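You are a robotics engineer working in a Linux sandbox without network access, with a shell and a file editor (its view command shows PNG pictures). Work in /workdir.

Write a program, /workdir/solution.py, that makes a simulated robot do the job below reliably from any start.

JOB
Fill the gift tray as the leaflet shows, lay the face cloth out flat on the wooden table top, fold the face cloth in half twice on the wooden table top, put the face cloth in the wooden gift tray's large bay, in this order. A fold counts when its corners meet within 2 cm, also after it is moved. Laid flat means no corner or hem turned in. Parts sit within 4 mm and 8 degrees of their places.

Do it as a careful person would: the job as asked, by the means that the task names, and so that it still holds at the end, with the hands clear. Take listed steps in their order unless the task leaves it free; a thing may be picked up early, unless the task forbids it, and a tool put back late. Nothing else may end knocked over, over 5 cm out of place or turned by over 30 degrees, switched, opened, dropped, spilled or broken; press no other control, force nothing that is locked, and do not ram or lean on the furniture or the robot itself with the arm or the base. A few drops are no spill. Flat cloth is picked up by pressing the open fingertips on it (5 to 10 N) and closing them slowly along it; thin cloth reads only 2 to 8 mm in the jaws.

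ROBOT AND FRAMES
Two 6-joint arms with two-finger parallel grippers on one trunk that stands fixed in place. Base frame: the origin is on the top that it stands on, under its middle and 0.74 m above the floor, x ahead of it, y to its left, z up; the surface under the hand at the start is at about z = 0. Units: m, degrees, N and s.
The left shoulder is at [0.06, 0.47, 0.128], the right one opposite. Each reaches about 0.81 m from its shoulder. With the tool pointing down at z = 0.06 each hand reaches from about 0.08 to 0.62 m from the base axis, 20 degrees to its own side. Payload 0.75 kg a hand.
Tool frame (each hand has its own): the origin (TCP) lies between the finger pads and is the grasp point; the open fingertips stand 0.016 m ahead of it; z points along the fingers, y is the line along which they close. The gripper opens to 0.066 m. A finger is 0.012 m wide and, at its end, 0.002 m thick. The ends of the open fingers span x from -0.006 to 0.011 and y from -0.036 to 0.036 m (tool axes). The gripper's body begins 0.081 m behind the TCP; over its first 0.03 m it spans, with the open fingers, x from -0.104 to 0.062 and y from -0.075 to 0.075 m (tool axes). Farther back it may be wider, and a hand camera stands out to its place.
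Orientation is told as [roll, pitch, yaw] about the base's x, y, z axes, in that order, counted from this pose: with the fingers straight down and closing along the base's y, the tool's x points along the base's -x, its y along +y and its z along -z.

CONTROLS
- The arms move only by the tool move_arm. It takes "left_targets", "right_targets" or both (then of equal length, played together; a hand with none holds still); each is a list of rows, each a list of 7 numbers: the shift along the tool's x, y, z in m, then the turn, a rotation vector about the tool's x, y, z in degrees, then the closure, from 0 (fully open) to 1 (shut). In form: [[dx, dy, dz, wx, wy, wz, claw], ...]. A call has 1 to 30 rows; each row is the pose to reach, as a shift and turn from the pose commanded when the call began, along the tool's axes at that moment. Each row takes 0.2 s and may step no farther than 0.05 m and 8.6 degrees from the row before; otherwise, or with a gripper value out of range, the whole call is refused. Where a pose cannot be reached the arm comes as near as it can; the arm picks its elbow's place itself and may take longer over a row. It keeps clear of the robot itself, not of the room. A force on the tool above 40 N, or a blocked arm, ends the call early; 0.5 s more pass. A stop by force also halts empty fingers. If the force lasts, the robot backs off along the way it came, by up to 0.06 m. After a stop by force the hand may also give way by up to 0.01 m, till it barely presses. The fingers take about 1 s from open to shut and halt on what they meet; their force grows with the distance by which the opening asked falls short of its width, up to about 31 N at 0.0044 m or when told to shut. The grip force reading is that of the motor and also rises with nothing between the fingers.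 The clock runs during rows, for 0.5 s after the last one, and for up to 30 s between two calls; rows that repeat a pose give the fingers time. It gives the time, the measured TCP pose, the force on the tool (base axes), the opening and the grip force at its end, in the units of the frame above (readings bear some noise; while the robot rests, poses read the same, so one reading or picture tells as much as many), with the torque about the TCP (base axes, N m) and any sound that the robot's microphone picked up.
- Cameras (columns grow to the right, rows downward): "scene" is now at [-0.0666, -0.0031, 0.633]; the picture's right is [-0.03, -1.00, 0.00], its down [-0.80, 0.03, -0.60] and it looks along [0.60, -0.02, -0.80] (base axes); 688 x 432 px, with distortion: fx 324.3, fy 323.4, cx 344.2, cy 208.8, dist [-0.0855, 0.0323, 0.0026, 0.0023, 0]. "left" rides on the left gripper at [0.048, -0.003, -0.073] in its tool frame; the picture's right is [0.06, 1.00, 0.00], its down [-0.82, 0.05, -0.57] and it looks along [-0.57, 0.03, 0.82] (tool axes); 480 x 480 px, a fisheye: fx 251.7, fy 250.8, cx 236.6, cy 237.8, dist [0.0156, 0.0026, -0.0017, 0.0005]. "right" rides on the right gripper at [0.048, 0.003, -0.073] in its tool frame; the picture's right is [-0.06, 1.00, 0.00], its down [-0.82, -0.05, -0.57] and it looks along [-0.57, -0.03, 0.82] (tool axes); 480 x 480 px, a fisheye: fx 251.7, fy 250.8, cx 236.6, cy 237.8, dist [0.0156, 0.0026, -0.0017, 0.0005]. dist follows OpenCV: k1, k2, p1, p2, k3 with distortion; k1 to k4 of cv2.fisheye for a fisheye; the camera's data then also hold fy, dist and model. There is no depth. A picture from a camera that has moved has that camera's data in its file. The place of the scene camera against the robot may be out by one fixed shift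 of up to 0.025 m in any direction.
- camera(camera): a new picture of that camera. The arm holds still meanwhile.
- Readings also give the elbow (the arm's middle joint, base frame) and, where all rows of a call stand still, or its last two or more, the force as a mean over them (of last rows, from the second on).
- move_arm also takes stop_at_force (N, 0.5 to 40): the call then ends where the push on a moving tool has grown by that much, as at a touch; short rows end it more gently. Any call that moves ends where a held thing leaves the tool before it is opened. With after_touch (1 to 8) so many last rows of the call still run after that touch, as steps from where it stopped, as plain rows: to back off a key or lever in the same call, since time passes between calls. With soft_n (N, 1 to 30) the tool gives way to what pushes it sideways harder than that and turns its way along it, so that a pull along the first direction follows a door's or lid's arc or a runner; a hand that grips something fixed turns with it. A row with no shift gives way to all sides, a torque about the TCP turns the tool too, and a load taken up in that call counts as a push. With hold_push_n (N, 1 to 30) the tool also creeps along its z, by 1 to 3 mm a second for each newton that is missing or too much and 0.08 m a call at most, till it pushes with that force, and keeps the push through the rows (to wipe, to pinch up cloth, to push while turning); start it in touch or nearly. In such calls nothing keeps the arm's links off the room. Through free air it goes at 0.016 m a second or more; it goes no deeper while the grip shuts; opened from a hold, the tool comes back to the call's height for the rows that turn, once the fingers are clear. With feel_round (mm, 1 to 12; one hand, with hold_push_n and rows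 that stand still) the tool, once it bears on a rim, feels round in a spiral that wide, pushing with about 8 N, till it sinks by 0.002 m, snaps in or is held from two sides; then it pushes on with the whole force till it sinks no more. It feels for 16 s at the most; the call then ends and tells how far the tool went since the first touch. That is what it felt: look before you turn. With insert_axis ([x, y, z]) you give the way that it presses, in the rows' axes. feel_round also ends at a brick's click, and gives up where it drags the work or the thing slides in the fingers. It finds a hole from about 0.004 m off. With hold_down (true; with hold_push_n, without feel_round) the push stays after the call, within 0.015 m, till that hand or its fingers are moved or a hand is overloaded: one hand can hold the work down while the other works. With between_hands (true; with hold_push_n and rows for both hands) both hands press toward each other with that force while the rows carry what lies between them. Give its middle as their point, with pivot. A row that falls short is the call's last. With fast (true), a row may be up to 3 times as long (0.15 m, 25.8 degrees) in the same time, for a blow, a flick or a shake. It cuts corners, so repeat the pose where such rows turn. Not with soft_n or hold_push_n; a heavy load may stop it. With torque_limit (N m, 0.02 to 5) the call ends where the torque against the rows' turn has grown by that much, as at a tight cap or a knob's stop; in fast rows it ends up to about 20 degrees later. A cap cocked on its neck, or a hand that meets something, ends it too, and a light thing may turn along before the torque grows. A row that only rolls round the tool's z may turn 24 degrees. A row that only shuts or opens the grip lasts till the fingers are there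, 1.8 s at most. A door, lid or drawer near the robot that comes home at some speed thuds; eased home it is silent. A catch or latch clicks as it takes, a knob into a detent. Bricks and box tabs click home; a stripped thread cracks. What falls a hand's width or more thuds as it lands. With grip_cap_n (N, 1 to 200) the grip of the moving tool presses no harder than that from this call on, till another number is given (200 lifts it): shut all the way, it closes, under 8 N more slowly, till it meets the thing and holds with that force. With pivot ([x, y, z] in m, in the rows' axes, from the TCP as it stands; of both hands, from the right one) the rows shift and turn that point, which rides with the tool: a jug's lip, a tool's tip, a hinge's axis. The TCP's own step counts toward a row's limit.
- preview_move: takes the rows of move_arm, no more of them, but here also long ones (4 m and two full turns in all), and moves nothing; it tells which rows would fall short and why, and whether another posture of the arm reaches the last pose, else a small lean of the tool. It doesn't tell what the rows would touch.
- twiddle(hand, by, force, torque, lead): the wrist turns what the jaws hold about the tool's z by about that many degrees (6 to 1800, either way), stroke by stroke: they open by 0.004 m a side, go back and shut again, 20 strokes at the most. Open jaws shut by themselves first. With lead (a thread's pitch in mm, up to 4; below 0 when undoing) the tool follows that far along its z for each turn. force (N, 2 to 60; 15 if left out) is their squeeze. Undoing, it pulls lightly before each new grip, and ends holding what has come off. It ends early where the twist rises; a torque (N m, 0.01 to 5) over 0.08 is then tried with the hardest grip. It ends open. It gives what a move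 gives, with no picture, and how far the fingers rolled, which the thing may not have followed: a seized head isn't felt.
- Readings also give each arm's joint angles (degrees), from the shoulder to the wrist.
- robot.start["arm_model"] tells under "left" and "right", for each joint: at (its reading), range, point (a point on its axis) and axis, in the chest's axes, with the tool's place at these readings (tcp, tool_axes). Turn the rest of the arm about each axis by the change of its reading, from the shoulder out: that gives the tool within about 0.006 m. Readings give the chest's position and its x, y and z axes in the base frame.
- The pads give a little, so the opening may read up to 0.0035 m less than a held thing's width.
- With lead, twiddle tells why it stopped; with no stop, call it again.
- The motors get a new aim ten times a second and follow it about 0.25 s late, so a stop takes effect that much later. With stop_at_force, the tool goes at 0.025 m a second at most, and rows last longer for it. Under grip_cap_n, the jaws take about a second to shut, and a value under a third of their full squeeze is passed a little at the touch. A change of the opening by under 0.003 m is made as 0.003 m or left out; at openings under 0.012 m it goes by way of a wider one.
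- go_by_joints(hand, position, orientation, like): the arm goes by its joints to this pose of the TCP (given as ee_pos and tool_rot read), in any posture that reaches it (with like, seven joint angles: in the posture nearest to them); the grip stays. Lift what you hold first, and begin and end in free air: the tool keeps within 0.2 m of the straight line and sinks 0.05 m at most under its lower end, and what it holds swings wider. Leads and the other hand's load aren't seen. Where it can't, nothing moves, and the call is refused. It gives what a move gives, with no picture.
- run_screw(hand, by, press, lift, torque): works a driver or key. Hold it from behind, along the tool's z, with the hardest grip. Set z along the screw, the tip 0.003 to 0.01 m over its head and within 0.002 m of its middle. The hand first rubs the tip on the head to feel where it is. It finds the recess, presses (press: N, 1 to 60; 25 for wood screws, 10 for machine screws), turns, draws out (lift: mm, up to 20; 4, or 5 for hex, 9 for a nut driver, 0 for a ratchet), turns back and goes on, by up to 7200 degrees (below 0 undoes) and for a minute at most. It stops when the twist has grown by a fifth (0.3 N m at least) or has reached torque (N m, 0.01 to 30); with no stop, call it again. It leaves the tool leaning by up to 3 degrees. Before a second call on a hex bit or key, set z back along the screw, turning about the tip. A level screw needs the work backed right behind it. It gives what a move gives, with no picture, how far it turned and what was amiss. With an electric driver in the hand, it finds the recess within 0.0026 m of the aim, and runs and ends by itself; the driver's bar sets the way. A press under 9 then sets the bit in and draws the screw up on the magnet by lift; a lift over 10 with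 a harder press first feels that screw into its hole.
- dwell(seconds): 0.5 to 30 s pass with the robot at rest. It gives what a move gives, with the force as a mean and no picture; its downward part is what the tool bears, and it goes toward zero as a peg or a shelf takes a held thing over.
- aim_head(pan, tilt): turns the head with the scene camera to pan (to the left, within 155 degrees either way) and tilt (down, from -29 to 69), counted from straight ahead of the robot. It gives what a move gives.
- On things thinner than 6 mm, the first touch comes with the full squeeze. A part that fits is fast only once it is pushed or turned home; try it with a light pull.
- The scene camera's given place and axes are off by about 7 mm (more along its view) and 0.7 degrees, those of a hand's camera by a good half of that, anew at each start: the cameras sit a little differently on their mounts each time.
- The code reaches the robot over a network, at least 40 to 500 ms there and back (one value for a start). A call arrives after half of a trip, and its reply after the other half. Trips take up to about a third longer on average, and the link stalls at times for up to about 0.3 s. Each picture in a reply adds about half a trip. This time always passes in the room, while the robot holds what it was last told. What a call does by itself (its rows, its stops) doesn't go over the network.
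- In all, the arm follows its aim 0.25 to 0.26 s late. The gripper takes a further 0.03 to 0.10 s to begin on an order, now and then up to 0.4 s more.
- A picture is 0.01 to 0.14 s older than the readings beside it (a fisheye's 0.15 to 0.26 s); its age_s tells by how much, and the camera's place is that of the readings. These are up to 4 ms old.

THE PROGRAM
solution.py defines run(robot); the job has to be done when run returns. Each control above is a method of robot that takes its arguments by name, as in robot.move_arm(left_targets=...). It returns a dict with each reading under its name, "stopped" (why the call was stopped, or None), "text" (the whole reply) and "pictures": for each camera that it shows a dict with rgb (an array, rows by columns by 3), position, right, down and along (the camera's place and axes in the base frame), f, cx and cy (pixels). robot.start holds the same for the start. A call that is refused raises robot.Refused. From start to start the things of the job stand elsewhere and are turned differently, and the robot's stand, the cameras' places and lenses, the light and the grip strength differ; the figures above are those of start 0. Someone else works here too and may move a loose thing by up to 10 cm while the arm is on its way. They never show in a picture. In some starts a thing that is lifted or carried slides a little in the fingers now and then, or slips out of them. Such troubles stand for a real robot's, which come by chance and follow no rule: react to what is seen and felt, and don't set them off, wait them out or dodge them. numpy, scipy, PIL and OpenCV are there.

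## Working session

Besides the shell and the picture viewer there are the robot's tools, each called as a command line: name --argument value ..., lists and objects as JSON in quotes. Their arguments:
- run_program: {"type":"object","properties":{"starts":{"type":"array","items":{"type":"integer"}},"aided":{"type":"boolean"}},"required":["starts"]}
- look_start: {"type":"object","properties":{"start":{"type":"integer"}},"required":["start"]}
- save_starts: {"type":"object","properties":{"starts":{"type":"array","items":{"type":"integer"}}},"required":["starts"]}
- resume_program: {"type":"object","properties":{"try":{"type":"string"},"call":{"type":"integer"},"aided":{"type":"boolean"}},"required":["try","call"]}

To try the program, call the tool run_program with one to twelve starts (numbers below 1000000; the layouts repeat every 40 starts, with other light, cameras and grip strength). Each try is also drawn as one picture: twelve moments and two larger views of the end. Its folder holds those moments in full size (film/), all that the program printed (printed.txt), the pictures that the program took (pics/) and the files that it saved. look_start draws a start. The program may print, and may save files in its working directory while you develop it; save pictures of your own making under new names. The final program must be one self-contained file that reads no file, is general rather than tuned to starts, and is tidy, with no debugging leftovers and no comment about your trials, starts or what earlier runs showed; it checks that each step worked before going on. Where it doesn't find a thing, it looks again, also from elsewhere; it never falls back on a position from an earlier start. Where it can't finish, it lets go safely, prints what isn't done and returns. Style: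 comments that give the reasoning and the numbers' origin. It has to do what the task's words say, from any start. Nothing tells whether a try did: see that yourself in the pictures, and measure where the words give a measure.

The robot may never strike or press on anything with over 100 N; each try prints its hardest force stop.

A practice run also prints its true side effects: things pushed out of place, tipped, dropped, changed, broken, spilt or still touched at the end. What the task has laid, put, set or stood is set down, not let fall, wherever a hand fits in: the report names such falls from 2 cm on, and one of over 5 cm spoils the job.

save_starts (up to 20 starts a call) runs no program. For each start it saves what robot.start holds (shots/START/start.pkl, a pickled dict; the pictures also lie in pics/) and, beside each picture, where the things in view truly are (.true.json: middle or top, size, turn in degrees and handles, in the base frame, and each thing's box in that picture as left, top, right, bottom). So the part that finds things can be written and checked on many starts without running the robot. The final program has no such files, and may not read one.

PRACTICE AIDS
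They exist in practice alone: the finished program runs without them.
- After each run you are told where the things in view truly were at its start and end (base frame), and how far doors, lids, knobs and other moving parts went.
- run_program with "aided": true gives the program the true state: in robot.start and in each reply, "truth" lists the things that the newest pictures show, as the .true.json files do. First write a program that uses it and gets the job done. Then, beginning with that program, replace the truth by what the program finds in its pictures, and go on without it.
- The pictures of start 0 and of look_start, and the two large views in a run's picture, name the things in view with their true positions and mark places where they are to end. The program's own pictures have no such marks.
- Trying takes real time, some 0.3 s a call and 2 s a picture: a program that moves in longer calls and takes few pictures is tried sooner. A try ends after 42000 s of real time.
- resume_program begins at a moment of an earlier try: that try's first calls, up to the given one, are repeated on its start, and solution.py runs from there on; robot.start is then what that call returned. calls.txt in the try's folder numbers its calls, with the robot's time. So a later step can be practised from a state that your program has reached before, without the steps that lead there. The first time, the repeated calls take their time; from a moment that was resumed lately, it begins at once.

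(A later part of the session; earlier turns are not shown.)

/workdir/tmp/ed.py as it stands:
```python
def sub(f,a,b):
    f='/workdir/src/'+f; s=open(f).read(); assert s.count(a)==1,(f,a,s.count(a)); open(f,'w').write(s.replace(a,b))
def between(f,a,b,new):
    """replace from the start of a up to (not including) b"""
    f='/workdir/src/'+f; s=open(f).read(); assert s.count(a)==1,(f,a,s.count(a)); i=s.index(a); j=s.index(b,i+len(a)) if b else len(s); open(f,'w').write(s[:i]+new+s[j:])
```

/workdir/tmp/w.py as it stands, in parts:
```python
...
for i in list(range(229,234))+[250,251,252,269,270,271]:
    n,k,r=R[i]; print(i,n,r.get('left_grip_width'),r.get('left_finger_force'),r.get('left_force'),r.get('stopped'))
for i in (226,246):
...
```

run_program --starts '[2,35,21,24,20,11,14,9,26,5,6,17]' --aided true

```text
start 2: the program ran to its end; ended at 409 s after 263 calls; force stops 0; side effects: none; picture: runs/070_start2/film.png
truly, at the start (base frame, m): wooden gift tray middle [0.316, 0.34, 0.018], turned -90.0 degrees; slatted soap dish middle [0.486, 0.435, 0.024], turned -90.0 degrees; blossom bath soap middle [0.486, 0.345, 0.021], turned -90.0 degrees; hand balm tin middle [0.365, 0.549, 0.017], turned -16.0 degrees; face cloth middle [0.472, -0.449, 0.007], its own corners [[0.483, -0.5, 0.008], [0.672, -0.513, 0.024], [0.385, -0.462, 0.008], [0.296, -0.353, 0.003]], 62% lying open; wooden table top top [0.346, 0.02, 0.0], turned -90.0 degrees; wooden gift tray's large bay top [0.316, 0.387, 0.006], turned -90.0 degrees; gift board middle [0.486, 0.35, 0.004], turned -90.0 degrees
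truly, at the end (base frame, m): wooden gift tray middle [0.315, 0.339, 0.018], turned -90.0 degrees; slatted soap dish middle [0.349, 0.239, 0.022], turned -90.0 degrees; blossom bath soap middle [0.348, 0.238, 0.045], turned -90.0 degrees; hand balm tin middle [0.258, 0.238, 0.023], turned -27.0 degrees; face cloth middle [0.309, 0.391, 0.019], its own corners [[0.239, 0.46, 0.032], [0.237, 0.464, 0.02], [0.243, 0.471, 0.016], [0.243, 0.46, 0.01]], 26% lying open; wooden table top top [0.346, 0.02, 0.0], turned -90.0 degrees; wooden gift tray's large bay top [0.315, 0.386, 0.006], turned -90.0 degrees; bath gift leaflet middle [0.636, 0.45, 0.133], turned -90.0 degrees; gift board middle [0.486, 0.35, 0.004], turned -90.0 degrees; microwave door middle [0.346, -0.904, 0.311], turned to 0.0 degrees (shut 0.0, open 100.0)
truly, parts that move: microwave door turns from 0 (shut) to 100 (open) degrees: 0 at the start, 0 to 0 on the way, 0 at the end
The gift tray is filled, with the folded face cloth in its large bay.

start 35: the program ran to its end; ended at 421 s after 310 calls; force stops 0; side effects: none; picture: runs/070_start35/film.png
truly, at the start (base frame, m): wooden gift tray middle [0.311, 0.374, 0.018], turned 92.0 degrees; slatted soap dish middle [0.486, 0.535, 0.024], turned -90.0 degrees; blossom bath soap middle [0.486, 0.445, 0.021], turned -90.0 degrees; hand balm tin middle [0.475, 0.38, 0.025], turned 170.0 degrees; face cloth middle [0.414, -0.384, 0.007], its own corners [[0.399, -0.434, 0.008], [0.559, -0.535, 0.024], [0.33, -0.354, 0.008], [0.304, -0.216, 0.003]], 62% lying open; wooden table top top [0.346, 0.12, 0.0], turned -90.0 degrees; wooden gift tray's large bay top [0.313, 0.327, 0.006], turned 92.0 degrees; gift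 board middle [0.486, 0.45, 0.004], turned -90.0 degrees; bath gift leaflet middle [0.649, 0.556, 0.133], turned -89.0 degrees
truly, at the end (base frame, m): wooden gift tray middle [0.314, 0.374, 0.018], turned 92.0 degrees; slatted soap dish middle [0.274, 0.473, 0.022], turned -87.0 degrees; blossom bath soap middle [0.273, 0.473, 0.045], turned -87.0 degrees; hand balm tin middle [0.367, 0.477, 0.023], turned 174.0 degrees; face cloth middle [0.309, 0.332, 0.019], its own corners [[0.26, 0.409, 0.027], [0.248, 0.419, 0.021], [0.242, 0.413, 0.014], [0.241, 0.398, 0.009]], 28% lying open; wooden table top top [0.346, 0.12, 0.0], turned -90.0 degrees; wooden gift tray's large bay top [0.316, 0.327, 0.006], turned 92.0 degrees; microwave door middle [0.346, -0.804, 0.311], turned to 0.0 degrees (shut 0.0, open 100.0); gift board middle [0.486, 0.45, 0.004], turned -90.0 degrees; bath gift leaflet middle [0.649, 0.556, 0.133], turned -89.0 degrees; top left sink unit drawer middle [0.375, -0.891, 0.047], slid to 0.0 (shut 0.0, open 0.475)
truly, parts that move: microwave door turns from 0 (shut) to 100 (open) degrees: 0 at the start, 0 to 0 on the way, 0 at the end; top left sink unit drawer slides from 0 (shut) to 475 (open) mm: 0 at the start, 0 to 0 on the way, 0 at the end
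The gift tray is filled, with the folded face cloth in its large bay.

start 21: the program ran to its end; ended at 388 s after 246 calls; force stops 0; side effects: none; picture: runs/070_start21/film.png
truly, at the start (base frame, m): wooden gift tray middle [0.312, 0.37, 0.018], turned -91.0 degrees; slatted soap dish middle [0.486, 0.485, 0.024], turned -90.0 degrees; blossom bath soap middle [0.486, 0.395, 0.021], turned -90.0 degrees; hand balm tin middle [0.473, 0.274, 0.025], turned -45.0 degrees; face cloth middle [0.463, -0.382, 0.007], its own corners [[0.467, -0.433, 0.008], [0.652, -0.47, 0.024], [0.374, -0.383, 0.008], [0.3, -0.264, 0.003]], 62% lying open; wooden table top top [0.346, 0.07, 0.0], turned -90.0 degrees; wooden gift tray's large bay top [0.313, 0.417, 0.006], turned -91.0 degrees; gift board middle [0.486, 0.4, 0.004], turned -90.0 degrees; bath gift leaflet middle [0.636, 0.5, 0.133], turned -90.0 degrees
truly, at the end (base frame, m): wooden gift tray middle [0.312, 0.37, 0.018], turned -91.0 degrees; slatted soap dish middle [0.345, 0.269, 0.022], turned -92.0 degrees; blossom bath soap middle [0.345, 0.268, 0.045], turned -92.0 degrees; hand balm tin middle [0.253, 0.272, 0.023], turned -27.0 degrees; face cloth middle [0.305, 0.424, 0.02], its own corners [[0.246, 0.497, 0.039], [0.239, 0.508, 0.018], [0.242, 0.505, 0.011], [0.272, 0.459, 0.009]], 27% lying open; wooden table top top [0.346, 0.07, 0.0], turned -90.0 degrees; wooden gift tray's large bay top [0.313, 0.417, 0.006], turned -91.0 degrees; microwave door middle [0.346, -0.854, 0.311], turned to 0.0 degrees (shut 0.0, open 100.0); gift board middle [0.486, 0.4, 0.004], turned -90.0 degrees; bath gift leaflet middle [0.636, 0.5, 0.133], turned -90.0 degrees
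truly, parts that move: microwave door turns from 0 (shut) to 100 (open) degrees: 0 at the start, 0 to 0 on the way, 0 at the end; microwave turntable turns from 0 (shut) to 90 (open) degrees: 0 at the start, 0 to 0 on the way, 0 at the end
The gift tray is filled, with the folded face cloth in its large bay.

start 24: the program ran to its end; ended at 450 s after 343 calls; force stops 0; side effects: none; picture: runs/070_start24/film.png
truly, at the start (base frame, m): wooden gift tray middle [0.31, 0.444, 0.018], turned -91.0 degrees; slatted soap dish middle [0.486, 0.535, 0.024], turned -90.0 degrees; blossom bath soap middle [0.486, 0.445, 0.021], turned -90.0 degrees; hand balm tin middle [0.487, 0.377, 0.025], turned 139.0 degrees; face cloth middle [0.459, -0.385, 0.007], its own corners [[0.447, -0.435, 0.008], [0.611, -0.529, 0.024], [0.374, -0.358, 0.008], [0.342, -0.222, 0.003]], 62% lying open; wooden table top top [0.346, 0.12, 0.0], turned -90.0 degrees; wooden gift tray's large bay top [0.31, 0.491, 0.006], turned -91.0 degrees; gift board middle [0.486, 0.45, 0.004], turned -90.0 degrees
truly, at the end (base frame, m): wooden gift tray middle [0.308, 0.444, 0.018], turned -91.0 degrees; slatted soap dish middle [0.342, 0.345, 0.022], turned -91.0 degrees; blossom bath soap middle [0.341, 0.345, 0.045], turned -91.0 degrees; hand balm tin middle [0.25, 0.346, 0.023], turned 151.0 degrees; face cloth middle [0.311, 0.497, 0.019], its own corners [[0.252, 0.575, 0.03], [0.26, 0.586, 0.021], [0.253, 0.586, 0.016], [0.252, 0.573, 0.009]], 27% lying open; wooden table top top [0.346, 0.12, 0.0], turned -90.0 degrees; wooden gift tray's large bay top [0.309, 0.491, 0.006], turned -91.0 degrees; microwave door middle [0.346, -0.804, 0.311], turned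 to 0.0 degrees (shut 0.0, open 100.0); gift board middle [0.486, 0.45, 0.004], turned -90.0 degrees; bath gift leaflet middle [0.648, 0.551, 0.133], turned -91.0 degrees; top left sink unit drawer middle [0.375, -0.891, 0.047], slid to 0.0 (shut 0.0, open 0.475)
truly, parts that move: microwave door turns from 0 (shut) to 100 (open) degrees: 0 at the start, 0 to 0 on the way, 0 at the end; top left sink unit drawer slides from 0 (shut) to 475 (open) mm: 0 at the start, 0 to 0 on the way, 0 at the end
Trying again, since the face cloth has come unfolded in the tray
Trying again, since the face cloth has come unfolded in the tray
Trying again, since the face cloth has come unfolded in the tray
Trying again, since the face cloth has come unfolded in the tray
Trying again, since the face cloth has come unfolded in the tray
Trying again, since the face cloth has come unfolded in the tray
Trying again, since the face cloth has come unfolded in the tray
Trying again, since the face cloth has come unfolded in the tray
Trying again, since the face cloth has come unfolded in the tray
Trying again, since the face cloth has come unfolded in the tray
Trying again, since the face cloth has come unfolded in the tray
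Trying again, since the face cloth has come unfolded in the tray
Trying again, since the face cloth has come unfolded in the tray
Trying again, since the face cloth has come unfolded in the tray
Trying again, since the face cloth has come unfolded in the tray
Trying again, since the face cloth has come unfolded in the tray
Trying again, since the face cloth has come unfolded in the tray
Trying again, since the face cloth has come unfolded in the tray
Not done: spread the face cloth, fold it twice and put it in the large bay.  Reason: the face cloth is not lying neatly in the bay.

start 20: the program ran to its end; ended at 518 s after 379 calls; force stops 0; side effects: none; picture: runs/070_start20/film.png
truly, at the start (base frame, m): wooden gift tray middle [0.312, 0.409, 0.018], turned -90.0 degrees; slatted soap dish middle [0.486, 0.535, 0.024], turned -90.0 degrees; blossom bath soap middle [0.486, 0.445, 0.021], turned -90.0 degrees; hand balm tin middle [0.447, 0.666, 0.017], turned 26.0 degrees; face cloth middle [0.452, -0.368, 0.007], its own corners [[0.453, -0.42, 0.008], [0.637, -0.467, 0.024], [0.363, -0.366, 0.008], [0.295, -0.243, 0.003]], 62% lying open; wooden table top top [0.346, 0.12, 0.0], turned -90.0 degrees; wooden gift tray's large bay top [0.312, 0.456, 0.006], turned -90.0 degrees; microwave door middle [0.346, -0.804, 0.311], turned to 0.0 degrees (shut 0.0, open 100.0); gift board middle [0.486, 0.45, 0.004], turned -90.0 degrees; top left sink unit drawer middle [0.375, -0.891, 0.047], slid to 0.0 (shut 0.0, open 0.475)
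truly, at the end (base frame, m): wooden gift tray middle [0.311, 0.409, 0.018], turned -91.0 degrees; slatted soap dish middle [0.345, 0.308, 0.022], turned -91.0 degrees; blossom bath soap middle [0.344, 0.308, 0.045], turned -90.0 degrees; hand balm tin middle [0.254, 0.31, 0.023], turned 20.0 degrees; face cloth middle [0.299, -0.055, 0.003], its own corners [[0.146, -0.208, 0.003], [0.442, -0.211, 0.003], [0.447, 0.089, 0.003], [0.147, 0.089, 0.003]], 100% lying open; wooden table top top [0.346, 0.12, 0.0], turned -90.0 degrees; wooden gift tray's large bay top [0.312, 0.456, 0.006], turned -91.0 degrees; microwave door middle [0.346, -0.804, 0.311], turned to 0.0 degrees (shut 0.0, open 100.0); gift board middle [0.486, 0.45, 0.004], turned -90.0 degrees; bath gift leaflet middle [0.636, 0.55, 0.133], turned -90.0 degrees; top left sink unit drawer middle [0.375, -0.891, 0.047], slid to 0.0 (shut 0.0, open 0.475)
truly, parts that move: microwave door turns from 0 (shut) to 100 (open) degrees: 0 at the start, 0 to 0 on the way, 0 at the end; top left sink unit drawer slides from 0 (shut) to 475 (open) mm: 0 at the start, 0 to 0 on the way, 0 at the end
Trying again, since the face cloth was not held
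Trying again, since the face cloth is not where it was
Trying again, since the face cloth is not where it was
Trying again, since the face cloth is not where it was
Trying again, since the face cloth is not where it was
Trying again, since the face cloth is not where it was
Trying again, since the face cloth is not where it was
Trying again, since the face cloth is not where it was
Trying again, since the face cloth is not where it was
Trying again, since the face cloth is not where it was
Trying again, since the face cloth is not where it was
Trying again, since the face cloth is not where it was
Trying again, since the face cloth is not where it was
Trying again, since the face cloth is not where it was
Trying again, since the face cloth is not where it was
Trying again, since the face cloth is not where it was
Trying again, since the face cloth is not where it was
Trying again, since the face cloth is not where it was
Trying again, since the face cloth is not where it was
Trying again, since the face cloth is not where it was
Trying again, since the face cloth is not where it was
Not done: spread the face cloth, fold it twice and put it in the large bay.  Reason: the face cloth is not folded.

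start 11: the program ran to its end; ended at 378 s after 285 calls; force stops 0; side effects: none; picture: runs/070_start11/film.png
truly, at the start (base frame, m): wooden gift tray middle [0.309, 0.423, 0.018], turned -88.0 degrees; slatted soap dish middle [0.486, 0.535, 0.024], turned -90.0 degrees; blossom bath soap middle [0.486, 0.445, 0.021], turned -90.0 degrees; hand balm tin middle [0.432, 0.208, 0.017], turned -79.0 degrees; face cloth middle [0.463, -0.336, 0.007], its own corners [[0.469, -0.388, 0.008], [0.656, -0.419, 0.024], [0.374, -0.341, 0.008], [0.297, -0.224, 0.003]], 62% lying open; wooden table top top [0.346, 0.12, 0.0], turned -90.0 degrees; wooden gift tray's large bay top [0.307, 0.47, 0.006], turned -88.0 degrees; gift board middle [0.486, 0.45, 0.004], turned -90.0 degrees
truly, at the end (base frame, m): wooden gift tray middle [0.307, 0.424, 0.018], turned -88.0 degrees; slatted soap dish middle [0.347, 0.324, 0.022], turned -89.0 degrees; blossom bath soap middle [0.345, 0.324, 0.045], turned -88.0 degrees; hand balm tin middle [0.254, 0.321, 0.023], turned -63.0 degrees; face cloth middle [0.302, 0.477, 0.019], its own corners [[0.246, 0.552, 0.03], [0.236, 0.561, 0.023], [0.236, 0.561, 0.016], [0.237, 0.544, 0.009]], 27% lying open; wooden table top top [0.346, 0.12, 0.0], turned -90.0 degrees; wooden gift tray's large bay top [0.306, 0.471, 0.006], turned -88.0 degrees; microwave door middle [0.346, -0.804, 0.311], turned to 0.0 degrees (shut 0.0, open 100.0); gift board middle [0.486, 0.45, 0.004], turned -90.0 degrees; bath gift leaflet middle [0.636, 0.55, 0.133], turned -90.0 degrees; top left sink unit drawer middle [0.375, -0.891, 0.047], slid to 0.0 (shut 0.0, open 0.475)
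truly, parts that move: microwave door turns from 0 (shut) to 100 (open) degrees: 0 at the start, 0 to 0 on the way, 0 at the end; top left sink unit drawer slides from 0 (shut) to 475 (open) mm: 0 at the start, 0 to 0 on the way, 0 at the end
Trying again, since the face cloth was not held
The gift tray is filled, with the folded face cloth in its large bay.

start 14: the program ran to its end; ended at 390 s after 276 calls; force stops 0; side effects: none; picture: runs/070_start14/film.png
truly, at the start (base frame, m): wooden gift tray middle [0.316, 0.44, 0.018], turned -90.0 degrees; slatted soap dish middle [0.486, 0.535, 0.024], turned -90.0 degrees; blossom bath soap middle [0.486, 0.445, 0.021], turned -90.0 degrees; hand balm tin middle [0.577, 0.254, 0.017], turned 152.0 degrees; face cloth middle [0.401, -0.354, 0.007], its own corners [[0.41, -0.405, 0.008], [0.598, -0.423, 0.024], [0.312, -0.364, 0.008], [0.227, -0.253, 0.003]], 62% lying open; wooden table top top [0.346, 0.12, 0.0], turned -90.0 degrees; wooden gift tray's large bay top [0.316, 0.487, 0.006], turned -90.0 degrees; gift board middle [0.486, 0.45, 0.004], turned -90.0 degrees
truly, at the end (base frame, m): wooden gift tray middle [0.315, 0.44, 0.018], turned -90.0 degrees; slatted soap dish middle [0.35, 0.34, 0.022], turned -90.0 degrees; blossom bath soap middle [0.348, 0.34, 0.045], turned -90.0 degrees; hand balm tin middle [0.258, 0.34, 0.023], turned 151.0 degrees; face cloth middle [0.309, 0.498, 0.019], its own corners [[0.245, 0.575, 0.032], [0.272, 0.581, 0.034], [0.255, 0.581, 0.033], [0.251, 0.578, 0.009]], 27% lying open; wooden table top top [0.346, 0.12, 0.0], turned -90.0 degrees; wooden gift tray's large bay top [0.315, 0.487, 0.006], turned -90.0 degrees; microwave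 door middle [0.346, -0.804, 0.311], turned to 0.0 degrees (shut 0.0, open 100.0); gift board middle [0.486, 0.45, 0.004], turned -90.0 degrees; bath gift leaflet middle [0.644, 0.539, 0.133], turned -91.0 degrees; top left sink unit drawer middle [0.375, -0.891, 0.047], slid to 0.0 (shut 0.0, open 0.475)
truly, parts that move: microwave door turns from 0 (shut) to 100 (open) degrees: 0 at the start, 0 to 0 on the way, 0 at the end; microwave turntable turns from 0 (shut) to 90 (open) degrees: 0 at the start, 0 to 0 on the way, 0 at the end; top left sink unit drawer slides from 0 (shut) to 475 (open) mm: 0 at the start, 0 to 0 on the way, 0 at the end
Trying again, since the face cloth was not held
The gift tray is filled, with the folded face cloth in its large bay.

start 9: the program ran to its end; ended at 353 s after 253 calls; force stops 0; side effects: none; picture: runs/070_start9/film.png
truly, at the start (base frame, m): wooden gift tray middle [0.316, 0.44, 0.018], turned -90.0 degrees; slatted soap dish middle [0.486, 0.535, 0.024], turned -90.0 degrees; blossom bath soap middle [0.486, 0.445, 0.021], turned -90.0 degrees; hand balm tin middle [0.465, 0.379, 0.025], turned 169.0 degrees; face cloth middle [0.375, -0.344, 0.007], its own corners [[0.348, -0.389, 0.008], [0.478, -0.527, 0.024], [0.301, -0.294, 0.008], [0.31, -0.154, 0.003]], 62% lying open; wooden table top top [0.346, 0.12, 0.0], turned -90.0 degrees; wooden gift tray's large bay top [0.316, 0.487, 0.006], turned -90.0 degrees; gift board middle [0.486, 0.45, 0.004], turned -90.0 degrees; bath gift leaflet middle [0.636, 0.55, 0.133], turned -90.0 degrees
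truly, at the end (base frame, m): wooden gift tray middle [0.317, 0.439, 0.018], turned -90.0 degrees; slatted soap dish middle [0.353, 0.338, 0.022], turned -90.0 degrees; blossom bath soap middle [0.352, 0.339, 0.045], turned -90.0 degrees; hand balm tin middle [0.261, 0.338, 0.023], turned 168.0 degrees; face cloth middle [0.311, 0.491, 0.019], its own corners [[0.261, 0.564, 0.029], [0.25, 0.576, 0.024], [0.244, 0.576, 0.017], [0.249, 0.562, 0.009]], 27% lying open; wooden table top top [0.346, 0.12, 0.0], turned -90.0 degrees; wooden gift tray's large bay top [0.317, 0.486, 0.006], turned -90.0 degrees; microwave door middle [0.346, -0.804, 0.311], turned to 0.0 degrees (shut 0.0, open 100.0); gift board middle [0.486, 0.45, 0.004], turned -90.0 degrees; bath gift leaflet middle [0.636, 0.55, 0.133], turned -90.0 degrees; top left sink unit drawer middle [0.375, -0.891, 0.047], slid to 0.0 (shut 0.0, open 0.475)
truly, parts that move: microwave door turns from 0 (shut) to 100 (open) degrees: 0 at the start, 0 to 0 on the way, 0 at the end; top left sink unit drawer slides from 0 (shut) to 475 (open) mm: 0 at the start, 0 to 0 on the way, 0 at the end
The gift tray is filled, with the folded face cloth in its large bay.

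start 26: the program ran to its end; ended at 463 s after 296 calls; force stops 0; side effects: none; picture: runs/070_start26/film.png
truly, at the start (base frame, m): wooden gift tray middle [0.316, 0.34, 0.018], turned -90.0 degrees; slatted soap dish middle [0.486, 0.435, 0.024], turned -90.0 degrees; blossom bath soap middle [0.486, 0.345, 0.021], turned -90.0 degrees; hand balm tin middle [0.434, 0.561, 0.017], turned -109.0 degrees; face cloth middle [0.471, -0.47, 0.007], its own corners [[0.464, -0.521, 0.008], [0.639, -0.595, 0.024], [0.384, -0.453, 0.008], [0.335, -0.322, 0.003]], 62% lying open; wooden table top top [0.346, 0.02, 0.0], turned -90.0 degrees; wooden gift tray's large bay top [0.316, 0.387, 0.006], turned -90.0 degrees; gift board middle [0.486, 0.35, 0.004], turned -90.0 degrees
truly, at the end (base frame, m): wooden gift tray middle [0.316, 0.341, 0.018], turned -90.0 degrees; slatted soap dish middle [0.352, 0.242, 0.022], turned -90.0 degrees; blossom bath soap middle [0.35, 0.241, 0.045], turned -90.0 degrees; hand balm tin middle [0.259, 0.241, 0.023], turned -120.0 degrees; face cloth middle [0.309, 0.395, 0.019], its own corners [[0.243, 0.466, 0.035], [0.242, 0.476, 0.024], [0.244, 0.473, 0.015], [0.243, 0.465, 0.009]], 27% lying open; wooden table top top [0.346, 0.02, 0.0], turned -90.0 degrees; wooden gift tray's large bay top [0.316, 0.388, 0.006], turned -90.0 degrees; gift board middle [0.486, 0.35, 0.004], turned -90.0 degrees; microwave door middle [0.346, -0.904, 0.311], turned to 0.0 degrees (shut 0.0, open 100.0); bath gift leaflet middle [0.648, 0.448, 0.133], turned -90.0 degrees
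truly, parts that move: microwave door turns from 0 (shut) to 100 (open) degrees: 0 at the start, 0 to 0 on the way, 0 at the end
The gift tray is filled, with the folded face cloth in its large bay.

start 5: the program ran to its end; ended at 465 s after 300 calls; force stops 0; side effects: none; picture: runs/070_start5/film.png
truly, at the start (base frame, m): wooden gift tray middle [0.316, 0.44, 0.018], turned -90.0 degrees; slatted soap dish middle [0.486, 0.535, 0.024], turned -90.0 degrees; blossom bath soap middle [0.486, 0.445, 0.021], turned -90.0 degrees; hand balm tin middle [0.468, 0.321, 0.025], turned -104.0 degrees; face cloth middle [0.432, -0.371, 0.007], its own corners [[0.433, -0.423, 0.008], [0.616, -0.472, 0.024], [0.344, -0.367, 0.008], [0.277, -0.244, 0.003]], 62% lying open; wooden table top top [0.346, 0.12, 0.0], turned -90.0 degrees; wooden gift tray's large bay top [0.316, 0.487, 0.006], turned -90.0 degrees; gift board middle [0.486, 0.45, 0.004], turned -90.0 degrees; microwave door middle [0.346, -0.804, 0.311], turned to 0.0 degrees (shut 0.0, open 100.0); bath gift leaflet middle [0.648, 0.547, 0.133], turned -89.0 degrees; top left sink unit drawer middle [0.375, -0.891, 0.047], slid to 0.0 (shut 0.0, open 0.475)
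truly, at the end (base frame, m): wooden gift tray middle [0.317, 0.441, 0.018], turned -91.0 degrees; slatted soap dish middle [0.352, 0.34, 0.022], turned -91.0 degrees; blossom bath soap middle [0.351, 0.341, 0.045], turned -91.0 degrees; hand balm tin middle [0.259, 0.341, 0.023], turned -95.0 degrees; face cloth middle [0.313, 0.492, 0.019], its own corners [[0.242, 0.562, 0.029], [0.245, 0.572, 0.021], [0.246, 0.57, 0.015], [0.246, 0.561, 0.009]], 27% lying open; wooden table top top [0.346, 0.12, 0.0], turned -90.0 degrees; wooden gift tray's large bay top [0.318, 0.488, 0.006], turned -91.0 degrees; microwave door middle [0.346, -0.804, 0.311], turned to 0.0 degrees (shut 0.0, open 100.0); gift board middle [0.486, 0.45, 0.004], turned -90.0 degrees; bath gift leaflet middle [0.648, 0.547, 0.133], turned -89.0 degrees; top left sink unit drawer middle [0.375, -0.891, 0.047], slid to 0.0 (shut 0.0, open 0.475)
truly, parts that move: microwave door turns from 0 (shut) to 100 (open) degrees: 0 at the start, 0 to 0 on the way, 0 at the end; top left sink unit drawer slides from 0 (shut) to 475 (open) mm: 0 at the start, 0 to 0 on the way, 0 at the end
The gift tray is filled, with the folded face cloth in its large bay.

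start 6: the program ran to its end; ended at 1783 s after 1849 calls; force stops 0; side effects: none; picture: runs/070_start6/film.png
truly, at the start (base frame, m): wooden gift tray middle [0.316, 0.44, 0.018], turned -90.0 degrees; slatted soap dish middle [0.474, 0.566, 0.02], turned -170.0 degrees; blossom bath soap middle [0.486, 0.445, 0.021], turned -90.0 degrees; hand balm tin middle [0.499, 0.38, 0.025], turned 95.0 degrees; face cloth middle [0.404, -0.35, 0.007], its own corners [[0.391, -0.401, 0.008], [0.554, -0.497, 0.024], [0.32, -0.323, 0.008], [0.289, -0.185, 0.003]], 61% lying open; wooden table top top [0.346, 0.12, 0.0], turned -90.0 degrees; wooden gift tray's large bay top [0.316, 0.487, 0.006], turned -90.0 degrees; gift board middle [0.486, 0.45, 0.004], turned -90.0 degrees; bath gift leaflet middle [0.636, 0.55, 0.133], turned -90.0 degrees
truly, at the end (base frame, m): wooden gift tray middle [0.314, 0.444, 0.018], turned -92.0 degrees; slatted soap dish middle [0.348, 0.342, 0.022], turned -91.0 degrees; blossom bath soap middle [0.347, 0.343, 0.045], turned -91.0 degrees; hand balm tin middle [0.254, 0.346, 0.023], turned 97.0 degrees; face cloth middle [0.308, 0.497, 0.019], its own corners [[0.247, 0.565, 0.03], [0.236, 0.57, 0.024], [0.237, 0.572, 0.016], [0.237, 0.566, 0.009]], 27% lying open; wooden table top top [0.346, 0.12, 0.0], turned -90.0 degrees; wooden gift tray's large bay top [0.315, 0.491, 0.006], turned -92.0 degrees; microwave door middle [0.346, -0.804, 0.311], turned to 0.0 degrees (shut 0.0, open 100.0); gift board middle [0.486, 0.45, 0.004], turned -90.0 degrees; bath gift leaflet middle [0.636, 0.55, 0.133], turned -90.0 degrees; top left sink unit drawer middle [0.375, -0.891, 0.047], slid to 0.0 (shut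 0.0, open 0.475)
truly, parts that move: microwave door turns from 0 (shut) to 100 (open) degrees: 0 at the start, 0 to 0 on the way, 0 at the end; top left sink unit drawer slides from 0 (shut) to 475 (open) mm: 0 at the start, 0 to 0 on the way, 0 at the end
Trying again, since an arm is held up
The gift tray is filled, with the folded face cloth in its large bay.

start 17: the program ran to its end; ended at 332 s after 258 calls; force stops 0; side effects: none; picture: runs/070_start17/film.png
truly, at the start (base frame, m): wooden gift tray middle [0.311, 0.456, 0.018], turned -89.0 degrees; slatted soap dish middle [0.486, 0.535, 0.024], turned -90.0 degrees; blossom bath soap middle [0.486, 0.445, 0.021], turned -90.0 degrees; hand balm tin middle [0.412, 0.204, 0.017], turned 132.0 degrees; face cloth middle [0.391, -0.387, 0.007], its own corners [[0.381, -0.438, 0.008], [0.549, -0.524, 0.024], [0.305, -0.365, 0.008], [0.266, -0.23, 0.003]], 62% lying open; wooden table top top [0.346, 0.12, 0.0], turned -90.0 degrees; wooden gift tray's large bay top [0.31, 0.503, 0.006], turned -89.0 degrees; gift board middle [0.486, 0.45, 0.004], turned -90.0 degrees; microwave door middle [0.346, -0.804, 0.311], turned to 0.0 degrees (shut 0.0, open 100.0); bath gift leaflet middle [0.636, 0.55, 0.133], turned -90.0 degrees; top left sink unit drawer middle [0.375, -0.891, 0.047], slid to 0.0 (shut 0.0, open 0.475)
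truly, at the end (base frame, m): wooden gift tray middle [0.311, 0.456, 0.018], turned -89.0 degrees; slatted soap dish middle [0.348, 0.357, 0.022], turned -90.0 degrees; blossom bath soap middle [0.349, 0.356, 0.045], turned -89.0 degrees; hand balm tin middle [0.256, 0.355, 0.023], turned 155.0 degrees; face cloth middle [0.308, 0.506, 0.019], its own corners [[0.247, 0.579, 0.028], [0.238, 0.587, 0.022], [0.238, 0.586, 0.016], [0.243, 0.574, 0.009]], 27% lying open; wooden table top top [0.346, 0.12, 0.0], turned -90.0 degrees; wooden gift tray's large bay top [0.31, 0.503, 0.006], turned -89.0 degrees; microwave door middle [0.346, -0.804, 0.311], turned to 0.0 degrees (shut 0.0, open 100.0); gift board middle [0.486, 0.45, 0.004], turned -90.0 degrees; bath gift leaflet middle [0.636, 0.55, 0.133], turned -90.0 degrees; top left sink unit drawer middle [0.375, -0.891, 0.047], slid to 0.0 (shut 0.0, open 0.475)
truly, parts that move: microwave door turns from 0 (shut) to 100 (open) degrees: 0 at the start, 0 to 0 on the way, 0 at the end; top left sink unit drawer slides from 0 (shut) to 475 (open) mm: 0 at the start, 0 to 0 on the way, 0 at the end
The gift tray is filled, with the folded face cloth in its large bay.
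```

```bash
cd /workdir; python3 tmp/fs.py 070 | cut -c1-215; grep -h agree runs/070_*/log.txt | awk '{printf "%s ",$NF}'; echo; grep -h rectangle runs/070_start24/log.txt | tail -2;  grep -E "LOCATED|plan turn|TROUBLE|RESULT|STOP|INSPECT" runs/070_start6/log.txt | cut -c1-140 | head -40
```

```text
070/11   F1 w(  5,  4) L( -3, 11) R(-11, 16) | F2 w(  8) c0(  9,  6) c1( -2, 14) c2( -4, 11) max 14 | ST w( 20) d0(  0,  2) d2(  3,  6) max 17   the face cloth was not held
070/14   F1 w(  4, 22) L(  2,  6) R( 16, 11) | F2 w(  8) c0(  0, -1) c1( 19, 11) c2(  0,  5) max 22 | ST w( 18) d0( -6, -2) d2(  4, -2) max 28   the face cloth was not held
070/17   F1 w(  5,  5) L( -4,  7) R( -7, 12) | F2 w(  9) c0( -2,  0) c1( -7, 12) c2( -8,  8) max 14 | ST w( 20) d0(  6,  5) d2(  3,  4) max 14  
070/2    F1 w(  5,  5) L( -0,  9) R(  2, 12) | F2 w(  8) c0( -3, -1) c1( -3,  8) c2( -3,  9) max 10 | ST w( 18) d0( -1,  1) d2(  3,  2) max 12 sweep 
070/20     the face cloth was not held  the face cloth is not where it was  the face cloth is not wh
070/21   F1 w(  5,  6) L( -3,  7) R( -9, 12) | F2 w( 10) c0(  0,  4) c1( -6, 15) c2( -5,  8) max 16 | ST w( 18) d0(-26, 34) d2(-25, 38) max 59  
070/24   F1 w(  5,  5) L( -3,  7) R(  2, 10) | F2 w(  8) c0(  0,  0) c1(  1, 13) c2( -6,  7) max 13 | ST w( 18) d0(  0,  2) d2(  7,  6) max 15   the face cloth has come unfolded in the  the face cloth has come unfol
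070/26   F1 w(  5,  6) L( -1,  8) R( -1, 12) | F2 w(  9) c0( -4, -2) c1( -6, 10) c2( -4,  8) max 12 | ST w( 18) d0(  4,  3) d2(  5, -0) max 11  
070/35   F1 w(  5,  6) L( -4, 11) R( -9, 15) | F2 w(  7) c0( 11,  6) c1(  5, 18) c2( -6, 11) max 19 | ST w( 20) d0(  8,  5) d2(  7,  4) max 22  
070/5    F1 w(  5,  5) L(  0,  5) R( -3, 12) | F2 w(  8) c0( -1,  2) c1( -1, 14) c2( -3,  5) max 14 | ST w( 20) d0( -3, -1) d2(  3,  4) max 11  
070/6    F1 w(  6,  6) L(  0,  8) R( -1, 11) | F2 w(  8) c0(  1,  1) c1( -1, 14) c2( -4,  8) max 14 | ST w( 20) d0(  9, -2) d2(  4, -2) max 12   an arm is held up
070/9    F1 w(  5,  5) L( -7,  5) R( -6,  9) | F2 w( 14) c0( -1,-15) c1( -3,  3) c2( -9,  5) max 22 | ST w( 20) d0( 13, 17) d2(  4,  9) max 21  
f1L ( -2,  8)+-(  2,  2) f1R ( -2, 12)+-(  7,  2) e2 (  1,  0)+-(  4,  5) c1 ( -0, 12)+-(  7,  4) st (  0,  6)+-( 10, 10) end ( 15, 20)+-(  4, 13)
2.9 2.9 2.8 3.3 1.6 1.1 5.0 7.3 0.8 0.8 2.5 1.2 1.6 2.1 2.9 6.7 2.3 3.1 3.1 1.0 1.7 4.5 9.0 3.1 2.4 3.4 2.1 3.1 5.0 5.3 1.8 1.4 3.2 2.0 1.4 42.4 1.3 41.6 1.8 42.5 1.9 41.9 1.8 43.1 1.5 41.2 1.3 39.3 1.6 43.6 1.6 40.6 1.3 41.3 1.5 40.8 1.7 42.6 1.6 40.3 1.8 40.7 1.7 43.0 1.8 41.7 1.4 43.5 1.8 43.2 1.9 45.0 2.1 42.7 1.1 1.9 2.4 1.4 1.7 3.9 5.2 1.4 2.8 2.7 1.6 2.2 2.8 5.2 3.0 2.4 2.9 1.4 1.5 3.8 6.4 2.3 2.5 3.5 2.0 2.1 4.6 8.4 4.2 1.8 3.1 3.5 0.9 2.7 3.1 9.3 4.5 2.9 4.1 1.2 1.4 6.1 7.1 2.0 2.6 2.5 1.1 1.2 3.2 7.4 
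337 443.9   rectangle [163.2 149.4 110.1 153.6] stray [1.4 16.5 2.1 4.0] [252.8 587.2] 78
340 446.7   rectangle [162.9 149.4 108.6 153.8] stray [1.8 17.9 2.3 6.0] [253.1 587.1] 78
185 188.7 RESULT soap dish [-0.9 -4.9 5.3](-11.4 0.7 -1.5)
268 267.2 RESULT soap dish [-6.1 0.0 3.2](-0.2 5.1 -1.2)
418 398.0 RESULT soap dish [-3.6 -1.6 7.9](-10.0 5.3 -3.1)
568 528.8 RESULT soap dish [-2.0 -3.4 6.7](-10.9 1.0 -2.5)
718 660.0 RESULT soap dish [-0.5 -3.7 5.5](-9.1 -1.1 -3.1)
865 793.9 RESULT soap dish [-5.1 -0.1 3.4](-0.1 5.0 -1.1)
1015 925.2 RESULT soap dish [-4.1 -3.4 8.5](-10.2 6.3 -1.6)
1165 1056.6 RESULT soap dish [-10.0 0.5 3.4](0.2 5.0 -1.3)
1315 1187.7 RESULT soap dish [-9.5 1.0 3.4](0.6 5.5 -1.0)
1465 1318.6 RESULT soap dish [-14.3 4.3 6.5](1.1 9.9 -5.7)
1615 1449.5 RESULT soap dish [-14.1 7.0 11.4](-0.3 1.0 -2.4)
1619 1454.1 TROUBLE an arm is held up
1633 1478.7 LOCATED soap dish 0.78 4 [337.8 345.0 38.0] tilt 13 /0 err [0.1 -2.1 6.0]
1659 1514.7 RESULT soap dish [0.2 -0.7 0.6](0.1 0.6 0.2)
1690 1548.0 RESULT soap [0.7 -0.4 0.6](-1.6 -0.1 0.1)
1724 1588.2 RESULT tin [0.3 0.4 -1.2](0.1 -1.2 -0.0)
1727 1591.8 INSPECT tin [-0.6 -0.4 -0.9](-0.0 0.2 0.0)
1727 1591.8 INSPECT soap [1.3 -0.3 0.5](-0.2 -1.6 0.4)
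1846 1779.6 INSPECT tin [-0.6 -0.5 -0.9](-0.2 0.1 0.0)
1846 1779.6 INSPECT soap [2.0 -1.4 -1.0](-0.9 -1.9 0.1)
```

```bash
cd /workdir && awk '$1>=36 && $1<=90' runs/070_start6/log.txt | cut -c1-130 | grep -v " l [0-9]* aim" | head -44; python3 - <<'E'
import cv2,numpy as np,glob
fs=sorted(glob.glob('runs/070_start6/k0*_soapdish.jpg')); print(fs[:8])
g=sorted(glob.glob('runs/070_start20/k*_right.jpg'))[-1]; h=sorted(glob.glob('runs/070_start24/k*_bay.jpg'))[-1]
ims=[cv2.resize(cv2.imread(f)[120:840,120:840],(400,400)) for f in (fs[1],fs[3],fs[4],fs[5])]+[cv2.resize(cv2.imread(f),(400,400)) for f in (g,h)]
cv2.imwrite('tmp/m.png',np.vstack([np.hstack(ims[:3]),np.hstack(ims[3:])]))
E
```

```text
 37  53.9    l rejoin aim [310.0 600.0 240.0] err [-2.0 1.2 -0.5](-0.1 0.1 0.5) w 0.0660 
 38  53.9    seek tray 0.77 [0.0 0.0 -0.0](0.0 0.0 0.0)
 38  53.9 wall 0.786
 38  53.9 find soap dish 0.67 [483.4 561.8 2.7]
 38  53.9 find soap 0.90 [502.8 447.1 -0.3]
 38  53.9 find tin 0.74 [511.5 378.4 5.2]
 41  59.9    see soap dish 0.73 124 [-0.2 -1.5 2.2](-5.0 -0.5 -3.1) tilt 11.4
 48  65.8    see soap dish 0.72 187 [0.8 -0.2 -1.0](3.7 -1.0 1.2) tilt 7.7
 54  75.9    see soap dish 0.57 144 [1.1 -0.0 0.1](-0.1 -0.1 -0.9) tilt 2.2
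 54  75.9    tray 0.78 155 [-0.4 -0.0 0.5](-0.2 -0.4 0.0)
 54  75.9 put soap dish [-4.3 3.9 59.2](-1.9 -0.2 -2.3) [0.0 0.0 0.0]
 62  83.0    see soap dish 0.51 128 [-0.2 -0.1 0.3](-0.1 0.3 0.0) tilt 0.6
 62  83.0    tray 0.78 147 [0.1 -0.0 0.1](0.3 0.4 -0.2)
 62  83.0 put soap dish [-1.9 -3.8 13.8](-0.6 0.5 -2.1) [0.0 0.0 0.0]
 70  89.7    see soap dish 0.52 131 [0.1 -0.0 0.0](-0.1 -0.2 0.0) tilt 0.4
 70  89.7    tray 0.72 141 [-0.1 -0.2 0.1](0.1 0.1 0.0)
 70  89.7 put soap dish [-3.0 -2.3 12.8](-0.3 0.4 -2.1) [0.0 0.0 0.0]
 78  96.5    see soap dish 0.52 129 [-0.0 0.2 -0.1](0.4 0.0 -0.0) tilt 0.9
 78  96.5    tray 0.73 153 [0.3 0.3 -0.4](-0.1 -0.0 -0.0)
 78  96.5 put soap dish [-3.7 -1.9 12.1](0.3 0.8 -1.8) [0.0 0.0 0.0]
 86 103.3    see soap dish 0.53 129 [0.3 0.3 0.0](0.8 -0.3 0.0) tilt 0.9
 86 103.3    tray 0.73 157 [-0.1 -0.1 0.4](-0.0 -0.1 0.0)
 86 103.3 put soap dish [-2.0 -1.8 10.9](0.8 0.4 -1.8) [0.0 0.0 0.0]
['runs/070_start6/k041_soapdish.jpg', 'runs/070_start6/k048_soapdish.jpg', 'runs/070_start6/k054_soapdish.jpg', 'runs/070_start6/k062_soapdish.jpg', 'runs/070_start6/k070_soapdish.jpg', 'runs/070_start6/k078_soapdish.jpg', 'runs/070_start6/k086_soapdish.jpg', 'runs/070_start6/k094_soapdish.jpg']
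```

View /workdir/tmp/m.png

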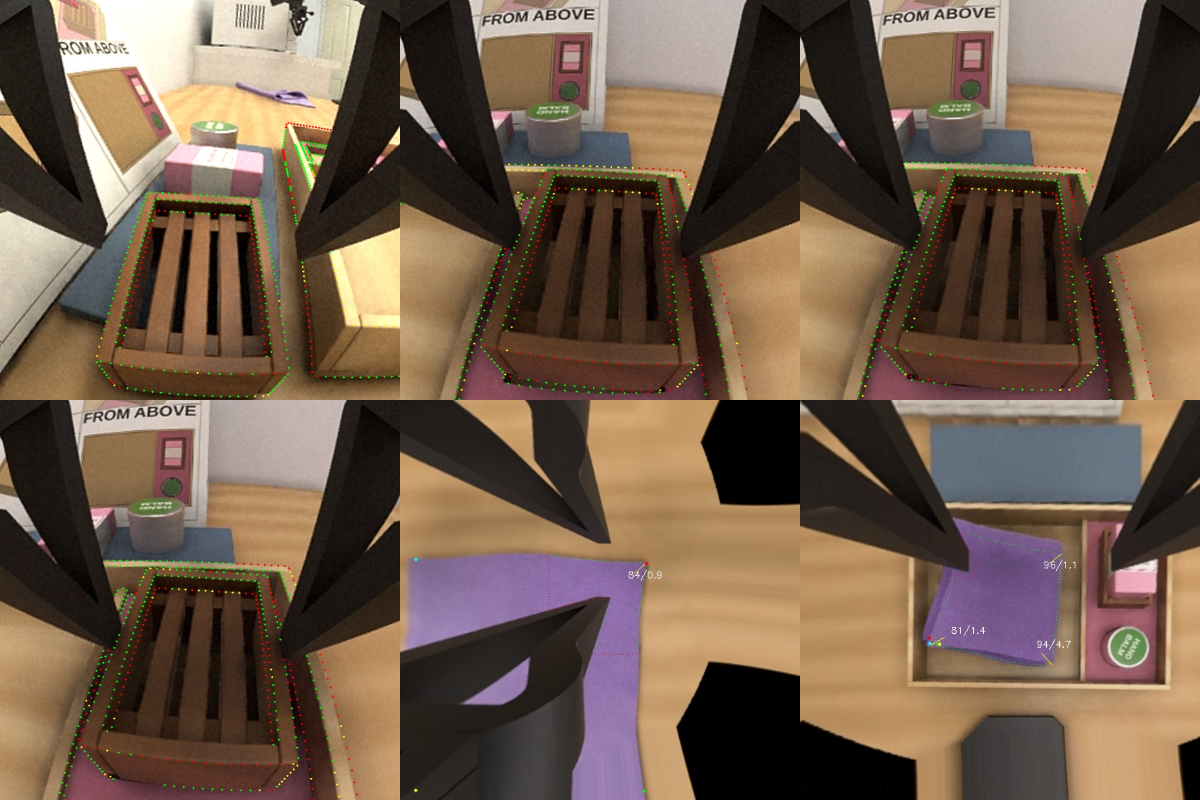

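```bash
cd /workdir && awk '$1>=39 && $1<=62' runs/070_start6/log.txt | cut -c1-130 | grep " aim"; awk '$1<=36' runs/070_start6/log.txt | grep -v " aim " | cut -c1-200 | tail -8; python3 - <<'E'
import sys; sys.path.insert(0,'/workdir/src')
from prog import *
f=open('runs/070_start6/rec.pkl','rb'); R=[pickle.load(f) for _ in range(60)]
for i in (39,42,46,49,50,51,52,55,60): print(i,R[i][0],{k:v for k,v in R[i][1].items() if 'targets' not in k},R[i][2].get('left_joint angles'),R[i][2].get('left_force'),R[i][2]['text'][:100].replace('\n',' '))
E
```

```text
 39  58.7    l 15 aim [483.0 567.1 103.6] err [-4.6 2.8 -3.0](0.0 0.6 0.2) w 0.0660 
 42  61.3    l 2 aim [482.9 573.5 63.7] err [1.8 0.5 -0.3](-0.1 -0.4 -0.2) w 0.0660 
 43  62.1    l 1 aim [482.9 573.5 63.7] err [-0.2 0.5 -2.2](-0.0 0.2 -0.0) w 0.0660 
 44  63.0    l 1 aim [482.9 573.5 63.7] err [-0.3 -0.5 -2.5](-0.2 0.3 0.0) w 0.0660 
 45  63.8    l 1 aim [482.9 573.5 63.7] err [-0.7 -0.8 0.0](-0.1 0.2 -0.0) w 0.0660 
 46  64.7    l 1 aim [482.9 573.5 63.7] err [-0.2 -0.0 -0.1](0.1 0.1 0.1) w 0.0660 
 49  67.4    l 6 aim [482.9 573.1 61.3] err [-0.1 6.9 21.8](-3.4 0.8 -1.0) w 0.0660 touch
 50  69.1    l 5 aim [483.0 566.2 39.6] err [2.0 4.1 11.8](-1.9 0.0 -0.3) w 0.0660 
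 52  74.8    l 17 aim [357.2 337.3 103.1] err [-6.2 5.7 11.2](-2.1 -0.5 -1.4) w 0.0553 
 55  77.7    l 3 aim [355.4 337.3 68.1] err [-4.7 -4.8 0.8](-0.6 0.4 -2.9) w 0.0553 
 56  78.5    l 1 aim [355.4 337.3 68.1] err [-4.9 -4.5 -2.5](-0.2 0.7 -2.8) w 0.0553 
 57  79.3    l 1 aim [355.4 337.3 68.1] err [-4.5 -1.4 -3.0](-0.1 1.1 -2.2) w 0.0553 
 58  80.2    l 1 aim [355.4 337.3 68.1] err [-1.3 -3.5 -0.1](-0.3 0.6 -2.1) w 0.0553 
 59  81.0    l 1 aim [355.4 337.3 68.1] err [-1.2 -3.4 0.0](-0.2 0.6 -2.3) w 0.0553 
 60  81.8    l 1 aim [355.4 337.3 68.1] err [-1.2 -3.4 0.0](-0.2 0.6 -2.3) w 0.0553 
  8  10.2 mount left [-3.4 -0.2 5.7] 0.87
 25  35.3 mount right [3.2 0.7 -0.7] 0.66
 35  46.6 cal left [-1.4  0.3 -0.4  2.5 -2.2  5. ] [-0.8 -1.6 -0.3] [-3.7 0.1 6.0](-0.0 0.0 0.2)
 35  46.6 cal right [ 0.1  0.6 -0.2 -2.5  1.3 -2.7] [1.9 1.8 2.9] [3.0 0.2 -0.9](-0.3 0.1 -0.1)
 35  46.6 met 0.78/706 0.81/644 0.84/620 0.87/505 0.82/662 0.75/575 0.70/524 0.75/602 0.79/542 tray [324.7 437.2] -90.5 head [-23.7 -2.8 11.1](-0.1 -0.0 -0.5)
 35  46.6 CHECKPOINT cal
39 move_arm {} [-24.3, 20.6, 0.0, 89.0, 23.4, 79.6, -102.0] [-8.6, -4.5, -1.5] time: 58.7 left_ee_pos: [0.4722, 0.5706, 0.1051] left_tool_rot: [-5.9, -23.7, -70.2] left_force: [-8
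42 move_arm {} [-26.4, 26.4, 0.0, 88.7, 28.1, 78.1, -110.7] [1.8, 1.2, 3.2] time: 61.3 left_ee_pos: [0.4794, 0.5751, 0.0691] left_tool_rot: [-5.5, -29.2, -73.7] left_force: [1.
46 move_arm {} [-26.3, 26.1, 0.0, 89.1, 27.8, 78.1, -110.2] [1.1, 0.6, -2.8] time: 64.7 left_ee_pos: [0.4774, 0.5745, 0.0693] left_tool_rot: [-6.0, -28.9, -73.2] left_force: [1.
49 move_arm {'stop_at_force': 8} [-26.2, 26.1, 0.0, 89.5, 27.8, 77.3, -110.2] [-6.2, -3.2, -1.8] time: 67.4 left_ee_pos: [0.4776, 0.5742, 0.067] left_tool_rot: [-5.7, -28.7, -73.2] left_force: [-6.
50 move_arm {'stop_at_force': 10} [-25.4, 26.1, 0.0, 91.3, 27.3, 73.8, -109.9] [7.4, 3.9, -0.6] time: 69.1 left_ee_pos: [0.4796, 0.5714, 0.0567] left_tool_rot: [-4.5, -27.4, -73.0] left_force: [7.
51 move_arm {'grip_cap_n': 14} [-25.3, 26.1, 0.0, 91.3, 27.2, 73.8, -109.7] [4.1, 1.4, 0.5] time: 70.7 left_ee_pos: [0.4795, 0.5709, 0.0564] left_tool_rot: [-4.7, -27.2, -72.9] left_force: [4.
52 move_arm {} [24.8, -13.6, 0.0, 129.2, -3.8, 50.2, 32.8] [-1.9, 1.7, -3.0] time: 74.8 left_ee_pos: [0.3432, 0.3505, 0.1111] left_tool_rot: [-4.9, -13.8, 6.7] left_force: [-1.9
55 move_arm {} [27.4, -7.3, 0.0, 132.6, -7.2, 42.1, 38.0] [0.9, -0.2, 3.8] time: 77.7 left_ee_pos: [0.3434, 0.3419, 0.066] left_tool_rot: [-3.1, -13.5, 6.1] left_force: [0.9, Traceback (most recent call last):
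  File "<stdin>", line 4, in <module>
IndexError: list index out of range
```

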